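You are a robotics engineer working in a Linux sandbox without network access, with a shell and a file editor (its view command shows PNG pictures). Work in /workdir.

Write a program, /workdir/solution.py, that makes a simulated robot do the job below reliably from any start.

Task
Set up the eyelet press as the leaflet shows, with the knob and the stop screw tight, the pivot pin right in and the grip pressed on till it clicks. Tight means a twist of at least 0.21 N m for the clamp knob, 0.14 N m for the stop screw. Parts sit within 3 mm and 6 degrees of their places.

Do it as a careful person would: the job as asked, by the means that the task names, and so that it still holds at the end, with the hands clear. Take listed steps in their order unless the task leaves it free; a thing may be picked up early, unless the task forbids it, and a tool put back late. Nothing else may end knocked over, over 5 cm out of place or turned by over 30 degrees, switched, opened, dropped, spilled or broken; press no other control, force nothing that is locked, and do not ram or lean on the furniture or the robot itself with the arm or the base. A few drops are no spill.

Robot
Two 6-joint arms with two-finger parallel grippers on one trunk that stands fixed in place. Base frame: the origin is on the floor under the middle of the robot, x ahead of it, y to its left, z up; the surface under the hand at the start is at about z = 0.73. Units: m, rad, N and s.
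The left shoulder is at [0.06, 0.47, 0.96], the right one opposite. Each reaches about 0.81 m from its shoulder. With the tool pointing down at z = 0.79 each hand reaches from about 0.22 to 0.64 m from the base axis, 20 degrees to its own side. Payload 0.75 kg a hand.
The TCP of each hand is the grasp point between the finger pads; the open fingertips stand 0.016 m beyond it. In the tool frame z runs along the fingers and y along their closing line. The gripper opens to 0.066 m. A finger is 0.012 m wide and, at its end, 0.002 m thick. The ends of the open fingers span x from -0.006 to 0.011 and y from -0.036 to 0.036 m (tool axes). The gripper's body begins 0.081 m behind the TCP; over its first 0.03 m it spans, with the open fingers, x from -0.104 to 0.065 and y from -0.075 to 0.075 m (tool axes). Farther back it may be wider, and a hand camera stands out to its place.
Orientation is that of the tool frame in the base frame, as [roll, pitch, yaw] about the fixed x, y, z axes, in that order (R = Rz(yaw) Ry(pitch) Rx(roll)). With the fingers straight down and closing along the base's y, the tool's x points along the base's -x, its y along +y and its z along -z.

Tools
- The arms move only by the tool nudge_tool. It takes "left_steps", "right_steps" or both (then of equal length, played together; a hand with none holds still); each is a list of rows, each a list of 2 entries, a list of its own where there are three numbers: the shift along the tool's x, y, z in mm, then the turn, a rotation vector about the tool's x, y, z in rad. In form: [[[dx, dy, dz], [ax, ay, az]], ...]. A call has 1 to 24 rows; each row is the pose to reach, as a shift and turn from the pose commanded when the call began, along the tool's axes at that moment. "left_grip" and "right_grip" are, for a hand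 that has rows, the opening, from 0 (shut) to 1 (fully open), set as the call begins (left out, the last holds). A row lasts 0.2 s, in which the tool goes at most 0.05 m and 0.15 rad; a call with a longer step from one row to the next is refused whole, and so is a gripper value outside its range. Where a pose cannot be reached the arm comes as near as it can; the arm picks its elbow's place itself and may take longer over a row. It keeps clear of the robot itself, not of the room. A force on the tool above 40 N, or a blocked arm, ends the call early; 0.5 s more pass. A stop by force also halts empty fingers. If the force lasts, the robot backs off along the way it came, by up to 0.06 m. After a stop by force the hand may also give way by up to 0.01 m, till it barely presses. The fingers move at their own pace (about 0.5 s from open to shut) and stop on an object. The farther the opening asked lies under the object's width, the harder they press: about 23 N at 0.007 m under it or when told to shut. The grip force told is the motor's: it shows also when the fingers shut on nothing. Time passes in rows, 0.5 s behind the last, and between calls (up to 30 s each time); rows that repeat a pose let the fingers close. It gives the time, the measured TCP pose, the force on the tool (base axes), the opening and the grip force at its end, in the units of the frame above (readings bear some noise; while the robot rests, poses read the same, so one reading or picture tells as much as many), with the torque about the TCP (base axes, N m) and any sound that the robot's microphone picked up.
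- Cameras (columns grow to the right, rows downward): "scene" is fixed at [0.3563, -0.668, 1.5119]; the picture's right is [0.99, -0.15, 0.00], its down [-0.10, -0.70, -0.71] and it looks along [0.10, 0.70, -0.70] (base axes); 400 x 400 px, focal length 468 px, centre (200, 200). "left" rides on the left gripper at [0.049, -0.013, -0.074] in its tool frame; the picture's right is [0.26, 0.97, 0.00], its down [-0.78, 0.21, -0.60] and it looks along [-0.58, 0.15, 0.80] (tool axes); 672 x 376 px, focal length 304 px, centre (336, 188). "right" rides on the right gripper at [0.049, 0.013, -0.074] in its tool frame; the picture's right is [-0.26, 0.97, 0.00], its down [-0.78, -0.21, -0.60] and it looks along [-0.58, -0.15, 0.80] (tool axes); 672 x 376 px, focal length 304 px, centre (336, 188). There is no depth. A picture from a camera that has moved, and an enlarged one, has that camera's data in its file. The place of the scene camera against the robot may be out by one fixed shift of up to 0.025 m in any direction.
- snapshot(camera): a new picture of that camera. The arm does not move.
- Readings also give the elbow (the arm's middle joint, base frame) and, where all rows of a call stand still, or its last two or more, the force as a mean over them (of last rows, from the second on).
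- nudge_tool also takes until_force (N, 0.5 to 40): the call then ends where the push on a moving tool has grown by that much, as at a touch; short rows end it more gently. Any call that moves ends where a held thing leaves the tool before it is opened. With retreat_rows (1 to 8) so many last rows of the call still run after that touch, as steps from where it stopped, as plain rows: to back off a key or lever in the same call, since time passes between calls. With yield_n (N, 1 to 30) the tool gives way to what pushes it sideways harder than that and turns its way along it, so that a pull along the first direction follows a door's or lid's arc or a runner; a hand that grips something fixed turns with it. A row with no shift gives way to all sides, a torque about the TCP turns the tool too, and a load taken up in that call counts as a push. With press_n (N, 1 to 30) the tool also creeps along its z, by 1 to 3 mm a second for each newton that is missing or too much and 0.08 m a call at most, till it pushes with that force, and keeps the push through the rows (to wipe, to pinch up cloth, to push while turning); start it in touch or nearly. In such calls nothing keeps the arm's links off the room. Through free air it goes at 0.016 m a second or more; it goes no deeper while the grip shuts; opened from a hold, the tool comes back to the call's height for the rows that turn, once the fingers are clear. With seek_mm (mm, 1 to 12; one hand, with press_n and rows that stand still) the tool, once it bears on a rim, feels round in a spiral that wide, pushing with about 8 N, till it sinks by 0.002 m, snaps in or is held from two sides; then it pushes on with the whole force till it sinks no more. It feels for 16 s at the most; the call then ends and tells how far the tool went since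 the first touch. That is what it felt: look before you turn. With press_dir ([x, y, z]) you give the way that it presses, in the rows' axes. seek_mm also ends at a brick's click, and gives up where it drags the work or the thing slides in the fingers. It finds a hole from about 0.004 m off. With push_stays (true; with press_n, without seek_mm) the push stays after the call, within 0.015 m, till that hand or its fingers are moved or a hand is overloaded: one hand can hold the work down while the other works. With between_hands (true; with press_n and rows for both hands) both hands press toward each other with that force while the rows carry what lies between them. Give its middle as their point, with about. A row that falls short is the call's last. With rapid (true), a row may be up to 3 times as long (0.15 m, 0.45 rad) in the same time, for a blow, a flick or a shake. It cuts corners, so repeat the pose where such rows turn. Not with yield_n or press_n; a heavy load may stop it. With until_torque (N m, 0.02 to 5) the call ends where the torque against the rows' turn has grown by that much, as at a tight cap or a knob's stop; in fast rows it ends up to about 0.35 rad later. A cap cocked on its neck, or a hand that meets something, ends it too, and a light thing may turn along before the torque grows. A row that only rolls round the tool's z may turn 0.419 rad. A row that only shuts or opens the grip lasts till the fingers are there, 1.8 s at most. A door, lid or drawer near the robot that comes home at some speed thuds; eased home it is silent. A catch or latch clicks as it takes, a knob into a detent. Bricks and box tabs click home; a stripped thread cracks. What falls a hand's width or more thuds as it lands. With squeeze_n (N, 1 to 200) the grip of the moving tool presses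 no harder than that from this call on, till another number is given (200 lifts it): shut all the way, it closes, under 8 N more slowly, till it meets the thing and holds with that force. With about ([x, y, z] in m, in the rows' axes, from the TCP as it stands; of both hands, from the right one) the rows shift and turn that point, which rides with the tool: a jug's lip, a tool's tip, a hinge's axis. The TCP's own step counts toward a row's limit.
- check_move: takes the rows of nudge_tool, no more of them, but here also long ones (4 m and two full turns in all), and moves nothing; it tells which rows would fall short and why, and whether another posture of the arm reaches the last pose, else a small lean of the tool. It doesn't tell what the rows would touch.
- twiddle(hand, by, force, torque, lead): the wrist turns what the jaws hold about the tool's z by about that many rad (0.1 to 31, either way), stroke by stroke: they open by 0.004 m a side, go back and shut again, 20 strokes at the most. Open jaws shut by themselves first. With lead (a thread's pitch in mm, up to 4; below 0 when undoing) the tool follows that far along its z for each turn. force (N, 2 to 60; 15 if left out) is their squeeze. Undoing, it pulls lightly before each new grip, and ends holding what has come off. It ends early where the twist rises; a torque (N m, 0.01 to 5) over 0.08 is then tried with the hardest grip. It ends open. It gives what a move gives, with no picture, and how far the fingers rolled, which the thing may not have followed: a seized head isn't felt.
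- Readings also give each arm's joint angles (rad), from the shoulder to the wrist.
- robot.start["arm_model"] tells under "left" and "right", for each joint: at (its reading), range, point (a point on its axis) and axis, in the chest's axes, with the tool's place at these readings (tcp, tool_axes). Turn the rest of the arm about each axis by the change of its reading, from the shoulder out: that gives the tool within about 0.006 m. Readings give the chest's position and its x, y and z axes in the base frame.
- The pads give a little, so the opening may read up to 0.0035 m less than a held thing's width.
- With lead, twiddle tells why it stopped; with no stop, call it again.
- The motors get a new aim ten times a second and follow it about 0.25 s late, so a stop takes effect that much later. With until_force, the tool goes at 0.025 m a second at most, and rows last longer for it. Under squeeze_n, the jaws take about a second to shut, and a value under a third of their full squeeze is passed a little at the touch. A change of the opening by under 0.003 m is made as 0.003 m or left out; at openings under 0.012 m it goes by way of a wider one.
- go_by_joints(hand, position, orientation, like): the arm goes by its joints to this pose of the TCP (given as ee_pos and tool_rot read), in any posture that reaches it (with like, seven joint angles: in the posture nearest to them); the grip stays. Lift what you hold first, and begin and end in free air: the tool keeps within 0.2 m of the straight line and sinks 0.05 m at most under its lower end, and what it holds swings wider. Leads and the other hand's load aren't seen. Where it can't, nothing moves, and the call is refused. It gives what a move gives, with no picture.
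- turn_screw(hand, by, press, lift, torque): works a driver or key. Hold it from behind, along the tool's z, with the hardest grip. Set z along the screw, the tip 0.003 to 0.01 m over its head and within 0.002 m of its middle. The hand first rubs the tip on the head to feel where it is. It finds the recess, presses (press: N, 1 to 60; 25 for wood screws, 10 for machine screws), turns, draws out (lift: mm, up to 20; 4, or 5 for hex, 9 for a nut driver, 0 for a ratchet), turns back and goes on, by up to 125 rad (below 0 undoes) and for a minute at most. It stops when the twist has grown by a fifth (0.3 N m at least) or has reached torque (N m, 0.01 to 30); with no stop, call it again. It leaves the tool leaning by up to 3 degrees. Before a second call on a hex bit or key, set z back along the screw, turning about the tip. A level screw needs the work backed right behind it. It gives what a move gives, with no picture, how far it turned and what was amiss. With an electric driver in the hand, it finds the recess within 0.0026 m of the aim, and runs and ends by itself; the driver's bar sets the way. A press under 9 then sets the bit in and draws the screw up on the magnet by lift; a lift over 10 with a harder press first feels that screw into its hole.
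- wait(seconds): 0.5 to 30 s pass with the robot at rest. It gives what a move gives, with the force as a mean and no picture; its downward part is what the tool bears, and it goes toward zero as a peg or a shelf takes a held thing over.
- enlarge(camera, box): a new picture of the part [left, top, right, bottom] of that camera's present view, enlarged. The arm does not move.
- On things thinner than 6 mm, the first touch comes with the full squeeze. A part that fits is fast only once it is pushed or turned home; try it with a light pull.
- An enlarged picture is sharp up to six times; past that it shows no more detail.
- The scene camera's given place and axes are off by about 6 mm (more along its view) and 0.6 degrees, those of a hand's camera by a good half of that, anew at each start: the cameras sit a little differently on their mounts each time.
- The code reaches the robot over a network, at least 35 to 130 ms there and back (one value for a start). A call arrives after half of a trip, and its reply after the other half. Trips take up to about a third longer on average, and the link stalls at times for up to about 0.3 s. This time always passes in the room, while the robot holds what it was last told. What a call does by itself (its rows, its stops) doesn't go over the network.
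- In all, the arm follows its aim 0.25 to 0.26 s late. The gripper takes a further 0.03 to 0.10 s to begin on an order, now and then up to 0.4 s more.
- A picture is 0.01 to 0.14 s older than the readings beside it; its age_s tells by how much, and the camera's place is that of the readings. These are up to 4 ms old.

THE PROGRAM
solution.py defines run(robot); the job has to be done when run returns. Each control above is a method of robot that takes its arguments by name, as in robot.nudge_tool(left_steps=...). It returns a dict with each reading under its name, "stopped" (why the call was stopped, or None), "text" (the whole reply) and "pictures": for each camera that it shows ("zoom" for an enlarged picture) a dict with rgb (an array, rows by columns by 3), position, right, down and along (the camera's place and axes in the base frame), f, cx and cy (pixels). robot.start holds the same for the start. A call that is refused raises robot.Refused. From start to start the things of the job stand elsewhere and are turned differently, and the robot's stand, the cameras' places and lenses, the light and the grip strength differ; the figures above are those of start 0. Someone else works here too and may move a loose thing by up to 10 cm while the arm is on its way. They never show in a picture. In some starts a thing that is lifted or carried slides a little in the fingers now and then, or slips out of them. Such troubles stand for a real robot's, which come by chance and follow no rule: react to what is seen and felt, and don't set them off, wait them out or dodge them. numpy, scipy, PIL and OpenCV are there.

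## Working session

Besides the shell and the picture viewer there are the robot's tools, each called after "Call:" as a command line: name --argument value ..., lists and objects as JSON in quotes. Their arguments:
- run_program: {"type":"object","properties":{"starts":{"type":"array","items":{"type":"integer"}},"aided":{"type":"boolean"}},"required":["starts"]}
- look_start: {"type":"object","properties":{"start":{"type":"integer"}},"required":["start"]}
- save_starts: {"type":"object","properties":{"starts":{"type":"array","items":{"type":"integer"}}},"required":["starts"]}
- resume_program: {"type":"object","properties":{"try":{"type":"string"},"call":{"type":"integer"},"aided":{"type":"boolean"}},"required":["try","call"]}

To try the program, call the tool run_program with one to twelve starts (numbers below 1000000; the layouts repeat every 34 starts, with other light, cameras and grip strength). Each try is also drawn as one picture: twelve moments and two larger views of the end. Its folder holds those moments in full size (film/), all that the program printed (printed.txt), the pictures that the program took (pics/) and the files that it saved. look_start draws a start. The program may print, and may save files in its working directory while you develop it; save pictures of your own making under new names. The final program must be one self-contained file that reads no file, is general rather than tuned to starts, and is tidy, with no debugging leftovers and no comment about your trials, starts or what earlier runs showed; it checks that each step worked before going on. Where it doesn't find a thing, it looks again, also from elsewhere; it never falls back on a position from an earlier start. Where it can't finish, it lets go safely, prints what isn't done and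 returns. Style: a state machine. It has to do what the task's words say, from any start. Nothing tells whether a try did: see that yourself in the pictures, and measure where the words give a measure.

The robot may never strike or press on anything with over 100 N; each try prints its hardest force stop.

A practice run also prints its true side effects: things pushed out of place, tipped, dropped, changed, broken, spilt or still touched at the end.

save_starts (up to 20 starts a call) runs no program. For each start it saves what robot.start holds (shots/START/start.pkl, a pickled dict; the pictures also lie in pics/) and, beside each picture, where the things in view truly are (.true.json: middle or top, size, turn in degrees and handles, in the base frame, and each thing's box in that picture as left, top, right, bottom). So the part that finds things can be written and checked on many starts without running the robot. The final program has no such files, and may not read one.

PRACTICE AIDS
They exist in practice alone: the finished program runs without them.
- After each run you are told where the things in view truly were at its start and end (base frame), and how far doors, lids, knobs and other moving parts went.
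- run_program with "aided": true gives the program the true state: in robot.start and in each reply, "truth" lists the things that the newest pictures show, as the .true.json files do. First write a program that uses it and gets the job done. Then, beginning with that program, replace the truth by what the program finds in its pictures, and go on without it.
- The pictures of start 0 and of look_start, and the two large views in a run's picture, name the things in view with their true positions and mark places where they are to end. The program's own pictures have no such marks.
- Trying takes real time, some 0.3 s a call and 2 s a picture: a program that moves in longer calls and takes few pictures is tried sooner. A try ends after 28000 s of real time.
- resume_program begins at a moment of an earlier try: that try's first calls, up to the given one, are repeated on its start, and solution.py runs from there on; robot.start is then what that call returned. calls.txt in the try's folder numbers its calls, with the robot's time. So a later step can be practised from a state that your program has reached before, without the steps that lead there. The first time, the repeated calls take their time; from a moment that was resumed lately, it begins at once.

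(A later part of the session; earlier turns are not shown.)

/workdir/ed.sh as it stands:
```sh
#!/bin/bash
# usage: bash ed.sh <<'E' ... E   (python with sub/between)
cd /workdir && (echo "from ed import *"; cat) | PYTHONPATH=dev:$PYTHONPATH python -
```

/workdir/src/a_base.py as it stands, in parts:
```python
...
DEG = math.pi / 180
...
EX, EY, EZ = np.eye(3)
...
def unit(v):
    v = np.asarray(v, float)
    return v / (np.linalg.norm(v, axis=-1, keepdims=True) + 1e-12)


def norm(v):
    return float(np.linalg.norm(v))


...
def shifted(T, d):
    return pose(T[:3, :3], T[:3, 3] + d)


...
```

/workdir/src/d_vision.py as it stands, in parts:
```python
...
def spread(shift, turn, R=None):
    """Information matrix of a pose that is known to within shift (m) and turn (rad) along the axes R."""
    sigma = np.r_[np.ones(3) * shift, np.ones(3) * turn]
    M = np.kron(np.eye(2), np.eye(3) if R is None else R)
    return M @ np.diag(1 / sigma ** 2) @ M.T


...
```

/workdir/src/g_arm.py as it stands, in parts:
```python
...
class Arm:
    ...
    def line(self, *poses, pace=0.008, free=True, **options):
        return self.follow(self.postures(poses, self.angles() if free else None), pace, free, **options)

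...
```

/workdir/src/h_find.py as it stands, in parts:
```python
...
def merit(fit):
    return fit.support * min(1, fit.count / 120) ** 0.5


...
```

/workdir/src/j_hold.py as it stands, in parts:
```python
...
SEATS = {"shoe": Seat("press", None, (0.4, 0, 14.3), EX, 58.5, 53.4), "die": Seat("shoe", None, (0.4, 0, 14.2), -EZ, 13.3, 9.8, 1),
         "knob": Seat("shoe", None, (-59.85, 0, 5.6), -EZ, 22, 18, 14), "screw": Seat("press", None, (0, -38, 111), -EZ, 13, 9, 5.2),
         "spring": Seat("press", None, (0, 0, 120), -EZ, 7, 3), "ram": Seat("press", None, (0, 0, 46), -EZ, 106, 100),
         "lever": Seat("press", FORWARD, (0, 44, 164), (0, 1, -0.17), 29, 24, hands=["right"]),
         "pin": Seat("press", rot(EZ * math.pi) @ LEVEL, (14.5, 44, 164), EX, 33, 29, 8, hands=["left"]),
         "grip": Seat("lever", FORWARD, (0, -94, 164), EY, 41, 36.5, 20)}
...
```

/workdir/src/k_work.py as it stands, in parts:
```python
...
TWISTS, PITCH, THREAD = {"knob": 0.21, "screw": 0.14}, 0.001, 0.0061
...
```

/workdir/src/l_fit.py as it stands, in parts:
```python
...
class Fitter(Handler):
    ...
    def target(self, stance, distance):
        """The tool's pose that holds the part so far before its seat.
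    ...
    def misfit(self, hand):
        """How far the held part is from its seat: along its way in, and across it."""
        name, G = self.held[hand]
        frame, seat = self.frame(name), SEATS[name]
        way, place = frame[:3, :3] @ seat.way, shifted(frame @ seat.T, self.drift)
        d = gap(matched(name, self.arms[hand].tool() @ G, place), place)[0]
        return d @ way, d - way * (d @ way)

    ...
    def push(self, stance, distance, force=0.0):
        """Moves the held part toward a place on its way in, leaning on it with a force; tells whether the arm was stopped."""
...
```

```bash
cd /workdir && cat src/g_arm.py src/j_hold.py
```

```text
# -------------------------------------------------------------------- arms

OPEN, EMPTY = 0.066, 0.0025
PINCH = np.array([0.002, 0, 0.008])
PARKED = np.array([-0.5, -0.5, 2.0, 0.0, 1.6, 0.0])
# A joint rests off its command by: a constant, a share of its load, its friction, and friction that grows with the load.
LAG = np.array([[0, 0, 4, 0], [4, 2.6, 11, 1.4], [0, 2.2, 4, 1.8], [0, 8, 4.5, 3], [0, 6, 6, 2], [0, 0, 5, 0]]) * MM
LAG_SPREAD = np.array([[1, 0, 1, 0], [3, 0.7, 3, 0.4], [4, 1.5, 3, 0.8], [1, 3, 1, 2], [1, 4, 1, 2], [1, 1, 1, 1]]) * MM
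STIFFNESS = np.array([90, 135, 200, 40, 80, 14])
LAG_NOISE = np.array([1.3, 1.7, 2.2, 3.5, 3.0, 3.5]) * MM
MASSES = {"shoe": 0.2, "ram": 0.15, "lever": 0.2}


class Trouble(Exception):
    """A step did not go as planned."""


def joint_load(hand, q, held):
    """Torque about each joint of the arm's weight and that of the part it holds, if any."""
    P, axes, T = joint_frames(hand, q)
    lumps = [(2, 0.8, 0.3 * P[1] + 0.7 * P[2]), (3, 0.75, (P[2] + P[4]) / 2), (5, 0.12, P[4] + 0.045 * T[:3, 2]),
             (6, 0.7, apply(T, (-0.012, 0, -0.11)))]
    if held:
        lumps.append((6, MASSES.get(held[0], 0.03), middle(held[0], T @ held[1])))
    torque = np.zeros(6)
    for last, mass, centre in lumps:
        torque[:last] += 9.81 * mass * np.cross(centre - P[:last], axes[:last])[:, 2]
    return torque


class Arm:
    """One arm. It is told true joint angles and leads its soft joints by as much as they lag."""

    def __init__(self, robot, hand, calibration, held):
        self.robot, self.hand, self.calibration, self.held = robot, hand, calibration, held
        self.lag, self.doubt = LAG.copy(), np.array([np.diag(s ** 2) for s in LAG_SPREAD])
        self.way, self.command, self.opening, self.told, self.heard = np.zeros(6), None, OPEN, OPEN, ""
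        self.read(robot.start)
        self.aim, self.stated_mount, self.looks = self.q, CAMERA[hand], 0

    def read(self, reply):
        self.reply, self.width = reply, round(float(reply[self.hand + "_grip_width"]), 4)
        R = Rotation.from_euler("xyz", reply[self.hand + "_tool_rot"]).as_matrix()
        self.q, self.stated = np.delete(reply[self.hand + "_joint angles"], 2), pose(R, reply[self.hand + "_ee_pos"])
        self.read_pose(self.stated)
        self.heard += " ".join(line for line in reply.get("text", "").splitlines() if line.startswith("heard"))

    def clicked(self):
        return "snap" in self.heard or "click" in self.heard

    def read_pose(self, T):
        q = inverse(self.hand, T, self.q)
        if q is not None and np.abs(q - self.q).max() < 0.2:
            self.q = q

    def read_camera(self, picture):
        """Takes a later reading of the arm from the camera's pose that is stated with a picture."""
        axes = np.c_[picture["right"], picture["down"], picture["along"]]
        camera, self.looks = pose(Rotation.from_matrix(axes).as_matrix(), picture["position"]), self.looks + 1
        self.stated_mount = blend(self.stated_mount, inv(self.stated) @ camera, 1 / self.looks)
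        self.read_pose(camera @ inv(self.stated_mount))

    def angles(self):
        return self.calibration.true_angles(self.hand, self.q)

    def tool(self):
        return forward(self.hand, self.angles())

    def camera(self):
        return self.tool() @ self.calibration.mount[self.hand]

    def lag_terms(self, q, way):
        load = joint_load(self.hand, q, self.held.get(self.hand))
        return np.c_[np.ones(6), load, -way, -way * np.abs(load)]

    def jump(self, command):
        """Sets the motors' command outright."""
        T = forward(self.hand, command)
        self.read(self.robot.go_by_joints(hand=self.hand, position=T[:3, 3].tolist(), like=np.insert(command, 2, 0).tolist(),
                                          orientation=Rotation.from_matrix(T[:3, :3]).as_euler("xyz").tolist()))
        self.command, self.aim, self.way = command, self.q, np.zeros(6)

    def relax(self):
        """Commands the arm to where it is, so that it presses on nothing."""
        self.jump(self.q - (self.lag_terms(self.q, np.zeros(6)) * self.lag).sum(1))

    def send(self, commands, **options):
        """Plays motor commands as rows, once the fingers have moved; tells why they were cut short, if they were."""
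        if self.command is None:
            self.relax()
        poses, last = [self.command] * int(self.opening != self.told), self.command
        self.told = self.opening
        for command in commands:
            d, w = gap(forward(self.hand, last), forward(self.hand, command))
            n = int(max(norm(d) / 0.045, norm(w) / 0.135)) + 1
            poses += list(np.linspace(last, command, n + 1)[1:])
            last = command
        for first in range(0, len(poses), 24):
            back, batch = inv(forward(self.hand, self.command)), poses[first:first + 24]
            steps = [back @ forward(self.hand, q) for q in batch]
            rows = [[(T[:3, 3] / MM).tolist(), rotvec(T[:3, :3]).tolist()] for T in steps]
            self.read(self.robot.nudge_tool(**{self.hand + "_steps": rows, self.hand + "_grip": self.opening / OPEN}, **options))
            self.command = batch[-1]
            reason = self.reply["stopped"]
            if reason:
                self.relax()
                return reason
        return None

    def follow(self, path, pace=0.035, free=True, push=(0, 0, 0), **options):
        """Goes through true postures, so far a row; a free move, one that touches nothing, teaches the lag."""
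        start = self.q if free else self.aim
        commands, last = [], start
        for posture in path:
            posture = self.calibration.motor_angles(self.hand, posture)
            n = int(norm((posture - last) * LEVERS) / pace) + 1
            for k, q in enumerate(np.linspace(last, posture, n + 1)[1:]):
                way = np.clip(self.way + (posture - last) / n / LAG_NOISE, -1, 1)
                if np.abs(way - self.way)[:3].max() > 1 and norm(posture - last) / n > 0.006:
                    here = q - (posture - last) / n
                    commands.append(here - (self.lag_terms(here, 0.8 * way) * self.lag).sum(1))
                self.way = way
                commands.append(q - (self.lag_terms(q, way) * self.lag).sum(1))
            last = posture
        points, axes, T = joint_frames(self.hand, last)
        commands = list(commands + np.dot(push, twists(points, axes, apply(T, PINCH))[:3]) / STIFFNESS)
        end, self.aim = commands.pop(), last
        before = commands[-1] if commands else end if self.command is None else self.command
        reason = self.send(commands + [before + (end - before) * s for s in (0.6, 0.88, 1, 1)], **options)
        if free and reason:
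            raise Trouble("the " + self.hand + " arm was stopped: " + str(reason))
        if free:
            self.learn(norm(last - start))
        return reason

    def learn(self, travel):
        terms = self.lag_terms(self.q, self.way)
        for j in range(6):
            self.doubt[j, 0, 0] += (LAG_SPREAD[j, 0] * (0.35 + min(travel, 1))) ** 2
            gain = self.doubt[j] @ terms[j] / (terms[j] @ self.doubt[j] @ terms[j] + LAG_NOISE[j] ** 2)
            self.lag[j] += gain * np.clip(self.q[j] - self.aim[j], -0.015, 0.015)
            self.doubt[j] -= np.outer(gain, terms[j] @ self.doubt[j])
        self.lag = np.clip(self.lag, LAG - 5 * LAG_SPREAD, LAG + 5 * LAG_SPREAD)

    def postures(self, poses, start=None):
        """True joint angles along straight lines through the poses."""
        q = self.calibration.true_angles(self.hand, self.aim) if start is None else start
        path, last = [], forward(self.hand, q)
        for T in poses:
            d, w = gap(last, T)
            n = int(max(norm(d) / 0.015, norm(w) / 0.1)) + 1
            for i in range(1, n + 1):
                ahead = inverse(self.hand, blend(last, T, i / n), q)
                if ahead is None or np.abs(ahead - q).max() > 0.9 or not comfortable(ahead, -0.08):
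                    raise Trouble("the " + self.hand + " arm cannot follow a line")
                path.append(q := ahead)
            last = T
        return path

    def line(self, *poses, pace=0.008, free=True, **options):
        return self.follow(self.postures(poses, self.angles() if free else None), pace, free, **options)

    def settle(self, T, point=(0, 0, 0.008), limit=0.0006, tries=5):
        """Repeats a move until a point of the tool is within limit (one, or one for each base axis) of its place."""
        for _ in range(tries):
            if norm((apply(T, point) - apply(self.tool(), point)) / limit) < 1 and norm(gap(T, self.tool())[1]) < DEG:
                return
            self.line(T)

    def grip(self, opening, squeeze=200):
        if self.command is None:
            self.relax()
        self.opening = min(opening, OPEN)
        self.send([self.command], squeeze_n=squeeze)


# --------------------------------------------------------- choosing a grasp

class Seat:
    """A part's place in the press's frame, what it goes into and which way, and where (mm before the place) it does so."""

    def __init__(self, host, R, place, way, entry, rim, release=0, hands=HANDS):
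        self.host, self.T, self.way, self.hands = host, pose(R, np.multiply(place, MM)), unit(way), hands
        self.entry, self.rim, self.release = entry * MM, rim * MM, release * MM

    def before(self, frame, distance):
        return frame @ shifted(self.T, -self.way * distance)


NOTCH = 7.5
FORWARD = rot(-EZ * 90 * DEG) @ LEVEL
SEATS = {"shoe": Seat("press", None, (0.4, 0, 14.3), EX, 58.5, 53.4), "die": Seat("shoe", None, (0.4, 0, 14.2), -EZ, 13.3, 9.8, 1),
         "knob": Seat("shoe", None, (-59.85, 0, 5.6), -EZ, 22, 18, 14), "screw": Seat("press", None, (0, -38, 111), -EZ, 13, 9, 5.2),
         "spring": Seat("press", None, (0, 0, 120), -EZ, 7, 3), "ram": Seat("press", None, (0, 0, 46), -EZ, 106, 100),
         "lever": Seat("press", FORWARD, (0, 44, 164), (0, 1, -0.17), 29, 24, hands=["right"]),
         "pin": Seat("press", rot(EZ * math.pi) @ LEVEL, (14.5, 44, 164), EX, 33, 29, 8, hands=["left"]),
         "grip": Seat("lever", FORWARD, (0, -94, 164), EY, 41, 36.5, 20)}
# Where each part may be pinched: how far along it (mm), its width there (mm), and the cost of that choice.
PINCHES = {"shoe": [(-50, 29.8, 0), (-60, 29.8, 2), (-35, 29.8, 0), (-20, 29.8, 1)],
           "die": [(15, 22, 0), (17.5, 22, 0.5), (12, 22, 1.5), (4, 12.3, 4)],
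           "knob": [(32.5, 27.2, 0), (35.5, 27.2, 1.5), (29, 27.2, 2), (11, 5.4, 7)],
           "screw": [(28, 21.2, 0), (31, 21.2, 2), (15, 10.5, 5)], "spring": [(17, 21.5, 0)],
           "ram": [(105, 26, 0), (70, 13.9, 4)], "lever": [(78, 12.1, 0), (92, 12.1, 3), (82, 15.3, 1), (95, 15.3, 2)],
           "pin": [(39.5, 17.8, 0), (43, 17.8, 1.5)], "grip": [(31, 21.3, 0), (42, 21.3, 2)]}
REARS = {"shoe": pose(rot(-EY * 90 * DEG), (-0.086, 0, 0.005)), "pin": pose(None, (0, 0, 0.047)), "grip": pose(None, (0, 0, 0.064))}
DEPTHS = {"shoe": (13,), "lever": (7, 11.5, 13.5)}


class Hold:
    """A way to hold a part: the part's pose G in the tool's frame, and its width between the fingers.

    A hold that is only planned has to leave some leeway, since it will come out a little differently.
    """

    def __init__(self, G, width, cost=0.0, firm=False, planned=True):
        self.G, self.width, self.cost, self.firm = G, width, cost, firm
        self.slack, self.least = (0.0, 0.001) if planned else (-0.015, -0.0003)


@lru_cache(maxsize=None)
def holds(name):
    """The ways to pinch a part; those that keep its leading end from the hand's camera cost more."""
    found = []
    for (along, width, cost), lean in itertools.product(PINCHES[name], [*range(-170, 171, 10)] + [-55, 55] * (name == "die")):
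        for depth, yaw in itertools.product(DEPTHS.get(name, (7, 11.5)), (0,) if name in TURNED else (0, math.pi)):
            R, pinch = tool_axes(yaw, lean * DEG), np.array([0, 0, along], float)
            if name == "lever":
                R = rot(EZ * 90 * DEG * (width > 13)) @ LEVEL @ R
            if name == "shoe":
                pinch = np.array([along, 0, 3.5 * math.cos(lean * DEG) + 5.6 * abs(math.sin(lean * DEG)) + 2.9])
            G = inv(pose(R, (pinch - R @ (2.2, 0, depth)) * MM))
            balls = hand_balls("left", round(width) + 2)
            if (name in TURNED or abs(lean) <= 70) and (SHAPES[name].distance(apply(inv(G), balls[:, :3])) > balls[:, 3] - 0.0025 * (balls[:, 3] > 0.0025)).all():
                tip = apply(inv(CAMERA["left"]), G[:3, 3] + G[:3, 0] * 0.02 * (name == "shoe"))
                blind = 4 * (abs(tip[1]) > 0.55 * tip[2])
                ideal = 70 if name in ("pin", "grip") else 0
                found.append(Hold(G, width * MM, cost + blind + 0.2 * (depth - 7) + ((abs(lean) - ideal) / 70) ** 2,
                                  cost == 0 and depth == 7 and abs(lean) <= 70))
    return found


def flipped(T):
    """The spring's pose, end for end."""
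    return T @ pose(rot(EX * math.pi), (0, 0, 0.026))


def alike(name, T, step=15):
    """All the poses in which a part looks the same as in T."""
    if name not in TURNED:
        return [T] + [spun(T, math.pi)] * (name == "lever")
    R = rot(EZ * heading(T[:3, 2])) @ rot(EY * math.acos(np.clip(T[2, 2], -1, 1)))
    poses = [pose(R @ rot(EZ * spin * DEG), T[:3, 3]) for spin in np.arange(0, 360, step)]
    return poses + [flipped(P) for P in poses if name == "spring"]


def matched(name, T, like):
    """Of the poses in which a part looks the same as in T, the one nearest to another."""
    if name not in TURNED:
        return min(alike(name, T), key=lambda P: norm(gap(P, like)[1]))
    if name == "spring" and T[:3, 2] @ like[:3, 2] < 0:
        T = flipped(T)
    return pose(rot(swing(like[:3, 2], T[:3, 2])) @ like[:3, :3], T[:3, 3])


def squared(name, G):
    """A round part's pose in the tool's frame, spun so that its y lies along the fingers' closing line."""
    x = unit(np.cross(EY, G[:3, 2]))
    return pose(np.c_[x, np.cross(G[:3, 2], x), G[:3, 2]], G[:3, 3]) if name in TURNED else G


class Place:
    """A pose P of a part, the shifts by which it gets clear, the hands that may serve it and how far their jaws may slant.

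    A part that is let go there comes to rest at the place that it settles to. The rival is where the other arm will be.
    The rolls are the angles by which closing jaws may turn the part about its length, and turn is how far it is to be screwed in.
    """

    def __init__(self, P, exits, hands=HANDS, slant=0.1, seated=False, goal=False, settles=None, rival=None, rolls=(0,), turn=0):
        self.P, self.exits, self.hands, self.slant, self.rival, self.rolls = P, exits, hands, slant, rival, rolls
        self.seated, self.goal, self.settles, self.turn = seated, goal or seated, settles or self, turn


class Stance:
    """The tool's pose T where a hand takes a part from a place or leaves it there."""

    def __init__(self, hand, hold, T, place, roll=0.0):
        self.hand, self.hold, self.T, self.place, self.roll = hand, hold, T, place, roll
        self.q = inverse(hand, T)
        self.cost = strain(self.q, hold.slack) + (0 if place.seated else 8 * T[2, 1] ** 2) + 60 * roll ** 2
        self.checked, self.opening, self.back = False, OPEN, EZ

    def screwed(self, angle):
        """The stance after the part has been turned clockwise."""
        return Stance(self.hand, self.hold, turned(self.T, -EZ * angle, self.place.P[:3, 3]), self.place)

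    def passage(self, space, shifts, width):
        """The worst cost met when the tool is shifted so."""
        worst, last, slack = 0.0, self.q, self.hold.slack
        for d in shifts:
            q = inverse(self.hand, shifted(self.T, d))
            if not comfortable(q, slack) or np.abs(q - last).max() > 0.8:
                return math.inf
            worst, last = max(worst, space.crowding(q, width, self.hold.least) + strain(q, slack) - strain(self.q, slack)), q
            if worst == math.inf:
                break
        return worst

    def check(self, space):
        """Adds the cost of nearby things, and settles how wide the fingers open and how the empty hand comes and goes."""
        self.checked, space = True, copy.copy(space)
        space.rival = space.rival or self.place.rival
        extra, self.opening = min((space.crowding(self.q, self.hold.width + play, self.hold.least) + cost, self.hold.width + play)
                                  for play, cost in ((0.02, 0), (0.012, 0.5), (0.007, 2)))
        if extra < math.inf:
            ways = [(-self.T[:3, 2], 0), (unit(EZ - self.T[:3, 1] * self.T[2, 1]), 0.7)]
            coming, self.back = min(((self.passage(space, np.outer((0.012, 0.03, 0.06), way), self.opening) + cost, way)
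                                     for way, cost in ways), key=lambda option: option[0])
            stops = [np.zeros(3)] + self.place.exits
            shifts = [d for a, b in zip(stops, stops[1:]) for d in np.linspace(a, b, int(norm(b - a) / 0.025) + 2)]
            extra += (coming + self.passage(space, shifts, self.hold.width)) / 2
            if self.place.turn:
                extra += self.screwed(self.place.turn).passage(space, stops[:1], self.opening) / 2
        self.cost += extra
        if self.place.seated:
            self.cost += max(self.cost - 5, 0)


def cheapest_chain(name, places, spaces, held=None):
    """The cost and the stances, taking and leaving by turns, that bring a part from the first place, or a hand, to a goal.

    Stances are checked against the surroundings only when they come into question.
    """
    grips = [held] * bool(held) + [(hand, hold) for hand in spaces for hold in holds(name)]
    table = {}
    for i, place in enumerate(places):
        poses = np.array([spun(A, roll) for A in alike(name, place.P) for roll in place.rolls])
        for k, (hand, hold) in enumerate(grips):
            served = hand in place.hands and (place.settles is place or hold.width < 0.014)
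            tools = poses[:len(poses) * served] @ inv(hold.G)
            slant = max(place.slant, 0.8 if held and k == 0 else 0)
            fit = np.flatnonzero((tools[:, 2, 2] < (0.2 if place.seated else -0.3)) & (np.abs(tools[:, 2, 1]) < slant))
            table[i, k] = sorted((Stance(hand, hold, tools[n], place, place.rolls[n % len(place.rolls)]) for n in fit),
                                 key=lambda stance: stance.cost)
    onward = np.array([math.inf if place.goal else 0 for place in places])
    source = [places.index(place.settles) for place in places]
    costs = np.array([[table[i, k][0].cost if table[i, k] else math.inf for k in range(len(grips))] for i in range(len(places))])
    fees = np.array([hold.cost + 7 for _, hold in grips])
    while True:
        in_hand = [np.r_[0, np.full(len(grips) - 1, math.inf)] if held else costs[0] + fees]
        lying = [(in_hand[0] + costs).min(1)]
        for _ in range(3):
            in_hand.append(((lying[-1] + onward)[:, None] + costs[source]).min(0) + fees)
            lying.append((in_hand[-1] + costs).min(1))
        total, moves, place = min((lying[n][i], n, i) for n in range(4) for i in np.flatnonzero(onward))
        if total == math.inf:
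            return total, []
        cells = []
        for n in range(moves, -1, -1):
            k = (in_hand[n] + costs[place]).argmin()
            cells.append((place, k))
            place = (lying[n - 1] + onward + costs[source, k]).argmin() if n else 0
            cells += [(source[place], k)] * bool(n or not held)
        cell = next((cell for cell in cells[-1:] + cells if not table[cell][0].checked), None)
        if cell is None:
            return total, [table[cell][0] for cell in cells[::-1]]
        table[cell][0].check(spaces[grips[cell[1]][0]])
        table[cell].sort(key=lambda stance: stance.cost)
        costs[cell] = table[cell][0].cost


def best_sweep(name, P, spaces):
    """The stances, in clockwise order, of the longest easy stroke that turns a part which stands at P."""
    best = (math.inf, [])
    for hand, hold in [(hand, hold) for hand in spaces for hold in holds(name) if hold.firm]:
        ring = [Stance(hand, hold, A @ inv(hold.G), Place(P, [], seated=True)) for A in alike(name, P, NOTCH)[::-1]]
        costs = [s.cost + spaces[hand].crowding(s.q, hold.width + 0.012) if s.cost < best[0] else math.inf for s in ring]
        for first in range(len(ring)):
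            worst = costs[first]
            for n in range(1, 19):
                last, worst = (first + n) % len(ring), max(worst, costs[(first + n) % len(ring)])
                if worst == math.inf or np.abs(ring[last].q - ring[last - 1].q).max() > 0.5:
                    break
                cost = worst + 4 * (1 + hold.G[2, 2]) + 70 / n
                if cost < best[0]:
                    best = (cost, (ring * 2)[first:first + n + 1])
    return best[1]


def best_poke(name, P, spaces):
    """The easiest stance in which shut fingertips bear on the rear end of a part that sits at P."""
    rear, options = P @ REARS[name], []
    place = Place(rear, [rear[:3, 2] * 0.015], seated=True)
    for hand, lean in itertools.product(spaces, range(-60, 61, 15)):
        R = tool_axes(0, lean * DEG)
        tip = np.array([2.6 + 4.9 * np.sign(lean), 0, 16.2]) * MM
        hold = Hold(inv(pose(R, -R @ tip)), 0)
        for stance in [Stance(hand, hold, A @ inv(hold.G), place) for A in alike("pin", rear)]:
            if stance.cost < math.inf:
                cost = stance.cost + stance.passage(spaces[hand], [np.zeros(3)] + place.exits, 0) + 2 * (lean / 60) ** 2
                options += [(-cost, stance)] * bool(cost < math.inf)
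    return next(iter(best_of(options, 1)), None)
```

```bash
cd /workdir && cat dev/hooks.py dev/t10.py ov.sh rg.sh st.sh; grep -n "def knob_shape" -A14 src/c_models.py; grep -n "def shoe_shape" -A14 src/c_models.py; grep -n "def die_shape" -A10 src/c_models.py;  grep -n "def screw_shape" -A10 src/c_models.py
```

```text
# ---- dev hooks
import os,time,pickle,traceback
np.set_printoptions(precision=2,suppress=True,linewidth=170)
class DEV: calls=0;t0=time.time();n=0;log=open('log.txt','w',buffering=1);truth={};simt=0;rt=0
def note(*a):
    print('[%d]'%DEV.calls,*[('%.3g'%v if abs(v)<100 else '%.1f'%v) if isinstance(v,(float,np.floating)) else v for v in a],file=DEV.log)
def show(tag,view,items=(),others=(),on=True):
    if not on: return
    im=(255*(view.rgb/255.)**(1/1.5)).astype(np.uint8)
    cols=[(255,255,0),(0,255,0),(255,0,255),(0,255,255),(255,0,0),(255,255,255)]
    for k,(shape,T) in enumerate(items):
        for u,v in np.rint(view.project(apply(T,shape.P[view.samples(shape,T,others,3000)]))[0]).astype(int): im[v,u]=cols[k%6]
    os.makedirs('dbg',exist_ok=True);DEV.n+=1;cv2.imwrite('dbg/%04d_%03d_%s.jpg'%(DEV.calls,DEV.n,tag),im[...,::-1],[1,92])
class Spy:
    def __init__(s,r): s.__dict__['r']=r
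    def __getattr__(s,k):
        a=getattr(s.r,k)
        if k in('start','Refused'): return a
        def f(**kw):
            DEV.calls+=1;t=time.time();r=a(**kw);DEV.rt+=time.time()-t
            for t in r.get('truth') or []:
                o=DEV.truth.get(t['name']);c=getattr(DEV,'cell',None);n=NT.get(t['name'])
                if o and c and n and c.calibration.press is not None and not c.holder(n) and not o.get('held') and (norm(np.subtract(o['centre'],t['centre']))>.0015 or abs(o['tilt']-t['tilt'])>2):
                    note('MOVED',n,'by',np.subtract(t['centre'],o['centre'])@c.calibration.press[:3,:3]/MM,'tilt',o['tilt'],t['tilt'],'since',o['at'])
                DEV.truth[t['name']]=dict(t,at=DEV.calls,held=bool(c and n and c.holder(n)))
            if r.get('stopped'): note('STOPPED',k,r['stopped'])
            if k not in('snapshot','enlarge'):
                ex=[l for l in r['text'].split('\n') if not l.startswith(('time_s','left_','right_','chest','left joints','right joints','stops so far','stopped in'))]
                if ex: note('TEXT',ex)
            return r
        return f
def dump(cell,tag,extra=None):
    r=cell.robot;cell.robot=None
    for a in cell.arms.values(): a.robot=None
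    d=dict(cell={k:v for k,v in vars(cell).items() if k not in('arms','calibration','robot','stances','stance')},cal=vars(cell.calibration),arms={h:{k:v for k,v in vars(a).items() if k not in('robot','calibration','reply','held')} for h,a in cell.arms.items()},extra=extra if not isinstance(extra,Stance) else dict(vars(extra),hold=vars(extra.hold)),calls=DEV.calls,start=r.start)
    pickle.dump(d,open('state_%s.pkl'%tag,'wb'));note('DUMP',tag,'real',round(time.time()-DEV.t0),'robot',round(DEV.rt))
    cell.robot=r
    for a in cell.arms.values(): a.robot=r
def restore(robot,cls,path):
    d=pickle.load(open(path,'rb'));robot.r.start=d['start'];cell=cls(robot)
    vars(cell).update(d['cell']);vars(cell.calibration).update(d['cal'])
    for h in HANDS: vars(cell.arms[h]).update(d['arms'][h],held=cell.held)
    DEV.calls=d['calls'];return cell,d['extra']
TN={'die':'eyelet die','knob':'clamp knob','screw':'stop screw','spring':'return spring','ram':'press ram','pin':'pivot pin','grip':'lever grip','lever':'press lever','shoe':'die shoe','rack':'tooling rack','rest':'lever rest'}
NT={v:k for k,v in TN.items()}
def start_no(): return int(os.getcwd().split('start')[1].split('_')[0])
def tr(c,n):
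    t=DEV.truth.get(TN[n])
    if t: note('TRUE',n,apply(inv(c.calibration.press),t['centre'])/MM,'yaw',t['yaw'],'tilt',t['tilt'],'')
def ft(c,h,tag=''):
    r=c.arms[h].reply;R=c.calibration.press[:3,:3];a=c.arms[h]
    note('FT',tag,h,'F',np.array(r[h+'_ft_force'])@R,'M',np.array(r[h+'_torque'])@R,'pinch',apply(inv(c.calibration.press)@a.tool(),PINCH)/MM,'dq',np.round((a.q-a.aim)/MM),'w',a.width/MM)
def where(c,h):
    n,G=c.held[h];X=inv(c.calibration.press)@c.arms[h].tool()@G
    note('HELD',n,'at',X[:3,3]/MM,'z',X[:3,2]/DEG,'x',X[:3,0]/DEG if n in('shoe','lever') else '')
DEV.moves=[]
def _follow(s,path,pace=0.035,free=True,push=(0,0,0),_f=Arm.follow,**o):
    q0,c0,lag,n0=s.q,s.command,s.lag.copy(),DEV.calls
    r=_f(s,path,pace,free,push,**o)
    DEV.moves.append(dict(n0=n0,n=DEV.calls,hand=s.hand,free=free,pace=pace,push=push,q0=q0,c0=c0,q=s.q,c=s.command,aim=s.aim,way=s.way,lag=lag,held=s.held.get(s.hand),stopped=r,raw=s.reply[s.hand+'_joint angles'],F=s.reply[s.hand+'_ft_force'],M=s.reply[s.hand+'_torque'],t=s.reply['time_s']))
    return r
Arm.follow=_follow
def setup(robot,run,call):
    robot=Spy(robot);now=robot.start
    c,_=restore(robot,Job,'/workdir/runs/%s/state_end.pkl'%run);DEV.cell=c;DEV.calls=call
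    M=[m for m in pickle.load(open('/workdir/runs/%s/moves.pkl'%run,'rb')) if m['n']<=call]
    c.held.clear();c.way_out={};c.steadying=None
    for h,a in c.arms.items():
        a.read(now);m=[m for m in M if m['hand']==h][-1]
        a.command,a.aim,a.way,a.lag=m['c'],m['aim'],m['way'],m['lag']
        if m['held']: c.held[h]=m['held']
        a.opening=a.told=0 if m['held'] else OPEN
    return c
def verdict(c):
    B=inv(c.calibration.press);out=[]
    for n in SEATS:
        t=DEV.truth.get(TN[n])
        if t: out.append('%s %s'%(n,np.round((apply(B,t['centre'])-middle(n,SEATS[n].T))/MM).astype(int)))
    note('VERDICT',*out)
class DevJob(Job):
    def fetching(self):
        if not hasattr(self,'dumped'): self.dumped=1;dump(self,'sur',DEV.truth)
        return Job.fetching(self)
    def checking(self):
        n=self.part
        try: return Job.checking(self)
        finally: tr(self,n)
def run(robot):
    robot=Spy(robot);c=DEV.cell=DevJob(robot)
    try: c.run()
    except Exception: note(traceback.format_exc());print('CRASH')
    verdict(c);note('END t',c.arms['left'].reply['time_s'],dict(c.troubles));dump(c,'end',DEV.truth);pickle.dump(DEV.moves,open('moves.pkl','wb'))
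for d in runs/$1_start${2:-*}; do echo "== $d"; grep -E "TROUBLE|TEXT|Trace|Error|VERDICT|END|DUMP|STOPPED" $d/log.txt | grep -v "torque grew" | cut -c1-${W:-170} | sed 's/  */ /g; s/\[ /[/g' | awk '{k=$0; sub(/^\[[0-9]+\] /,"",k); if(k==p){n++} else {if(n>0)print "   (x" n+1 ")"; n=0; print}; p=k} END{if(n>0)print "   (x" n+1 ")"}'; done
# rg.sh run start from to : log lines between call numbers
awk -v a=$3 -v b=$4 '{n=substr($1,2)+0; if(n>=a&&n<=b)print}' runs/$1_start$2/log.txt | sed "s/  */ /g; s/\[ /[/g; s/ \]/]/g; s/{'foot_top_z': //" | grep -vE "${X:-record| press | near |STATE}" | grep -E "${G:-.}" | cut -c1-${W:-150}
# st.sh run start from to : compact insertion steps
X=zzz G="step|drift" W=60 bash rg.sh $1 $2 $3 $4 | sed 's/step //; s/^\[[0-9]*\] //; s/ off .*//; s/ -\?0\.\]/]/' | awk '{printf "%s%s", (($1=="drift"&&p!="drift")?"\n":" | "), $0; p=$1}' | cut -c1-${W:-200}; echo
112:def knob_shape():
113-    stem, boss, r, collar, chin, top = V(2.70), V(6.73), 14.0, V(17.91), V(26.00), 39.0
114-    s = turned_shape([(stem - 0.7, 0), (stem, 0.7), (stem, collar)], [(boss, collar), (boss, chin)])
115-    head = [(V(12.86), chin), (r, V(26.97)), (r, V(37.04)), (V(11.94), top)]
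116-    s.lathe([(boss, chin)] + head + [(0, top)], n=64, flute=V(1.33) / r)
117-    s.rod([(radius - 0.4, z) for radius, z in head])
118-    return s.done()
119-
120-
121-def screw_shape():
122-    stem, boss, r, collar, chin, top = V(2.52), V(5.26), V(10.63), V(9.09), V(23.08), 33.0
123-    return turned_shape([(stem - 0.7, 0), (stem, 0.7), (stem, collar)], [(boss, collar), (boss, chin)],
124-                        [(r, chin), (r, top)]).done()
125-
126-
177:def shoe_shape():
178-    """Origin under the die's hole; x is the way it slides in."""
179-    s = Shape(0.8)
180-    w, nose, cut, top = V(14.88), V(19.93), V(2.82), V(9.53)
181-    tail = nose - 106
182-    s.prism([(tail, -w), (nose - cut, -w), (nose, cut - w), (nose, w - cut), (nose - cut, w), (tail, w)], 0, top)
183-    s.hole(V(6.38), top)
184-    s.hole(V(3.63), top, at(V(-60.02), 0))
185-    return s.done()
186-
187-
188-def rack_shape():
189-    s = Shape(1.5)
190-    top = V(10.86)
191-    s.prism(rect(-54, 54, -95, 95), 0, top)
106:def die_shape():
107-    stem, r, neck, top = V(6.14), 11.0, V(9.32), V(20.82)
108-    return turned_shape([(stem - 1, 0), (stem, 1), (stem, neck)], [(r, neck), (r, V(18.61)), (V(9.01), top)],
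109-                        [(V(4.46), top), (V(3.17), V(23.17))]).done()
110-
111-
112-def knob_shape():
113-    stem, boss, r, collar, chin, top = V(2.70), V(6.73), 14.0, V(17.91), V(26.00), 39.0
114-    s = turned_shape([(stem - 0.7, 0), (stem, 0.7), (stem, collar)], [(boss, collar), (boss, chin)])
115-    head = [(V(12.86), chin), (r, V(26.97)), (r, V(37.04)), (V(11.94), top)]
116-    s.lathe([(boss, chin)] + head + [(0, top)], n=64, flute=V(1.33) / r)
121:def screw_shape():
122-    stem, boss, r, collar, chin, top = V(2.52), V(5.26), V(10.63), V(9.09), V(23.08), 33.0
123-    return turned_shape([(stem - 0.7, 0), (stem, 0.7), (stem, collar)], [(boss, collar), (boss, chin)],
124-                        [(r, chin), (r, top)]).done()
125-
126-
127-def spring_shape():
128-    s = Shape(0.8)
129-    coil, wire, turns, closed, rise, half = V(9.82), V(0.92), V(3.01), V(1.98), V(9.84), V(12.05)
130-    t = np.linspace(-turns, turns, 217)
131-    z = 13 + np.interp(t, (-turns, -closed, closed, turns), (-half, -rise, rise, half))
```

```bash
cd /workdir && for d in runs/038_start* runs/039_start* runs/037_start*; do echo -n "$d: "; grep " centre " $d/log.txt | sed 's/^\[[0-9]*\] centre [0-9.]* //; s/  */ /g; s/\[ /[/; s/ -\?0\. *\]/]/' | tr '\n' '|' | cut -c1-330; echo; done
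```

```text
runs/038_start0: [0.12 0.49] 14.6|[0.26 0.04] 13.4|

runs/038_start1: [0.39 -0.59] 11.9|[0.28 0.18] 9.66|

runs/038_start10: [-0.44 -0.93] 12.1|[-0.36 -0.87] 12|[-0.48 -0.17] 12.7|[-0.57 0.14] 12.8|[-0.56 0.17] 12.7|[-0.35 0.39] 12.9|[0.08 -0.95] 14.4|[0.01 -0.7] 13.5|[-0.11 0.14] 13.3|

runs/038_start13: 
runs/038_start2: [0.39 -0.08] 12.9|

runs/038_start3: [0.19 -0.47] 11.6|[-0.17 0.3] 10.9|

runs/038_start4: [-0.92 0.52] 13.2|[-0.9 0.53] 12.4|[-0.79 0.13] 12.7|[-0.66 0.14] 12.1|[-0.71 0.17] 12.1|[0.19 0.42] 12.6|[0.46 0.05] 11.8|[0.5 0.04] 12|[0.48 0.09] 11.8|[0.44 0.06] 11.1|

runs/038_start5: 
runs/039_start12: [0.23 -0.] 11.9|

runs/039_start14: [0.47 -0.41] 11.7|[0.45 -0.54] 12.4|[0.39 -0.36] 11.6|[0.31 -0.11] 11.9|

runs/039_start15: [-0.19 0.61] 11.2|[-0.18 0.71] 11.2|[-0.21 0.61] 11.2|[-0.04 0.15] 11.3|

runs/039_start16: 
runs/039_start18: [0.16 -1.1] 12|[0.16 -1.13] 12.5|[-0.7 0.12] 10.4|[-0.63 0.15] 10|[-0.29 -0.12] 12.1|

runs/039_start19: [-0.13 -0.42] 12.7|

runs/039_start5: [0.71 0.22] 10.8|[0.11 0.62] 11|[0.84 0.06] 11|[0.87 0.03] 10.4|[-0.13 0.85] 10.6|[0.34 0.35] 11|[-0.18 -0.55] 10.8|[-0.8 0.66] 8.81|[-0.58 0.23] 9.93|[-1. -0.5] 10.7|[0.23 0.68] 7.9|[-0.45 1.31] 7.95|

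runs/039_start7: [0.26 0.1] 12.7|

runs/037_start2: [0.14 0.17] 13.4|

runs/037_start4: [0.58 0.27] 13.1|[0.87 -0.51] 13.8|[0.52 -0.17] 13.7|[0.52 -0.15] 13.7|[0.03 0.47] 13.7|[-0.11 -0.07] 16.4|

runs/037_start6: 
runs/037_start8: [0.24 -0.63] 15.9|[0.21 -0.27] 12.6|
```

```bash
cd /workdir && bash ed.sh <<'E'
sub('j_','-EZ, 22, 18, 14)','-EZ, 22, 18, 5.2)')
sub('k_','turn=8 * DEG * (name == "screw")','turn=8 * DEG * (name in TWISTS)')
sub('l_','''            else:
                return False
        return True

    def centre_shoe(self, stance):''','''            else:
                return False
            if name == "knob" and distance == first:
                self.centre_shoe(stance, distance)
        return True

    def centre_shoe(self, stance, distance):''')
sub('l_','''T, prior = self.target(stance, SEATS["knob"].release - 0.002), spread((0.003, 0.001, 0.0002), (0.002, 0.002, 0.02), press[:3, :3])
        for _ in range(12):''','''lean, prior = np.zeros(3), spread((0.003, 0.001, 0.0002), (0.002, 0.002, 0.02), press[:3, :3])
        for _ in range(8):''')
sub('l_','''            if norm(off) < 0.00045 or merit(shoe) < 0.4:
                break
            T = shifted(T, -unit(off) * min(norm(off) + 0.0001, 0.0012))
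            self.arms[hand].line(T, free=False)
        return stance
''','''            if norm(off) < 0.00068 or merit(shoe) < 0.4:
                break
            lean += EZ * (distance - self.misfit(hand)[0]) / 2 - unit(off) * min(norm(off), 0.001)
            self.arms[hand].line(shifted(self.target(stance, distance), lean), free=False)
        if lean.any():
            self.push(stance, distance)
''')
sub('l_','{"knob": self.centre_shoe,','{"knob": self.catch,')
E
W=130 bash ov.sh 039 5
```

```text
== runs/039_start5
[75] DUMP sur real 121 robot 82
[357] TROUBLE the die is not in its seat 
[396] TROUBLE there is no way to handle the die 
   (x2)
[429] STOPPED nudge_tool stopped in row 4 (right hand): the held thing left the tool; the commanded pose is now the measured one
[430] TROUBLE the right arm was stopped: stopped in row 4 (right hand): the held thing left the tool; the commanded pose is now th
[495] STOPPED nudge_tool stopped in row 6 (left hand): the held thing left the tool; the commanded pose is now the measured one
[496] TROUBLE the screw has slipped out 
[511] STOPPED nudge_tool stopped in row 11 (left hand): the held thing left the tool; the commanded pose is now the measured one
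[512] TROUBLE the screw has slipped out 
[939] TROUBLE there is no way to press on the pin 
   (x15)
[999] STOPPED nudge_tool stopped in row 12 (right hand): the force on the tool passed its limit at 40 N (the readings are from aft
[1000] VERDICT shoe [-1 1 -1] die [-1 0 0] knob [-1 1 -1] screw [-1 1 0] spring [0 1 0] ram [-1 1 0] lever [-4 1 9] pin 
[1000] END t 2664.9 {'shoe': 0.75, 'die': 5.25, 'knob': 0.25, 'screw': 3.0, 'spring': 0.5, 'ram': 0.5, 'lever': 1.0, 'pin': 15}
[1000] DUMP end real 1720 robot 1412
```

```bash
cd /workdir && X="record| press |STATE| near " bash rg.sh 039 5 905 945 | head -50; bash rg.sh 039 5 993 1000; ls runs/039_start5/dbg | awk -F_ '$1>925 && $1<942'
```

```text
[907] step 19.5 0 23.6 [-0.68 0.19 1.1]
[909] inspect lever 0.853 362 [-0.11 -0.05 0.64] [-0.02 0.14 0.08] 15.6
[909] drift [-1.65 -0.47 -0.25] off [-0.31 0.34 2.01]
[911] gauge 0.858 215 [0.24 1.1 -0.09] [0.74 0.73 0.73 0.72 0.72 0.71 0.86 0.86 0.77 0.68 0.67 0.64 0.65 0.61 0.53]
[911] drift [-1.21 -0.23 -0.08] off [-0.75 0.31 1.81]
[915] step 19.5 0 20.5 [-0.49 -0.01 -0.07]
[916] step 12.3 0 12.4 [-0.29 0.1 0.57]
[917] step 5.17 0 6.42 [0.05 -0.01 -0.06]
[918] step -2 0 -0.471 [0.29 0. 0.01]
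[919] cradle 1 1.67 -0.932
[920] cradle 2 1.83 -1.14
[921] cradle -0.773 -0.0413
[922] PLAN pin l c1.4+0.0 t32
[925] inspect pin 0.774 271 [-0.13 0.03 1.27] [-0.03 2.97 0.16] 16.5
[927] inspect pin 0.739 257 [-0.08 0.02 0.] [-0.01 -0.28 0.11] 16.5
[927] drift [-0.04 0.25 -0.17] off [-0. -0.15 -1.46]
[929] step 24.5 0 26.8 [-0. 0.09 0.35]
[930] step 18.3 0 20 [-0. -0.19 0.05]
[931] step 12.2 0 12.6 [-0. 0.17 -0.09]
[932] step 6 0 7.34 [-0. -0.09 0.02]
[933] step 0 4 1.53 [-0. 0.17 -0.05]
[939] seated pin 0.776 414 [-1.91 -0.24 0.23] [0.51 -0.78 0.63] 0.393
[939] TRUE pin [-11.41 44.86 163.23] yaw -77 tilt 91 
[943] seated pin 0.746 420 [-1.86 -0.06 0.29] [0.88 -1.36 1.23] 0.438
[943] TRUE pin [-11.39 44.82 163.28] yaw -77 tilt 91 
[995] seated pin 0.734 371 [-1.73 -0.18 0.03] [1.17 -1.8 0.86] 0.427
[995] TRUE pin [-11.35 44.46 163.54] yaw -79 tilt 92 
[999] STOPPED nudge_tool stopped in row 12 (right hand): the force on the tool passed its limit at 40 N (the readings are from after the stop); the co
[1000] VERDICT shoe [-1 1 -1] die [-1 0 0] knob [-1 1 -1] screw [-1 1 0] spring [0 1 0] ram [-1 1 0] lever [-4 1 9] pin [-2 0 0] grip [-115 -40 -135]
[1000] END t 2664.9 {'shoe': 0.75, 'die': 5.25, 'knob': 0.25, 'screw': 3.0, 'spring': 0.5, 'ram': 0.5, 'lever': 1.0, 'pin': 15}
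[1000] DUMP end real 1720 robot 1412
0927_207_held_pin.jpg
0927_208_near_press.jpg
0927_209_near_pin.jpg
0939_210_seated_pin.jpg
```

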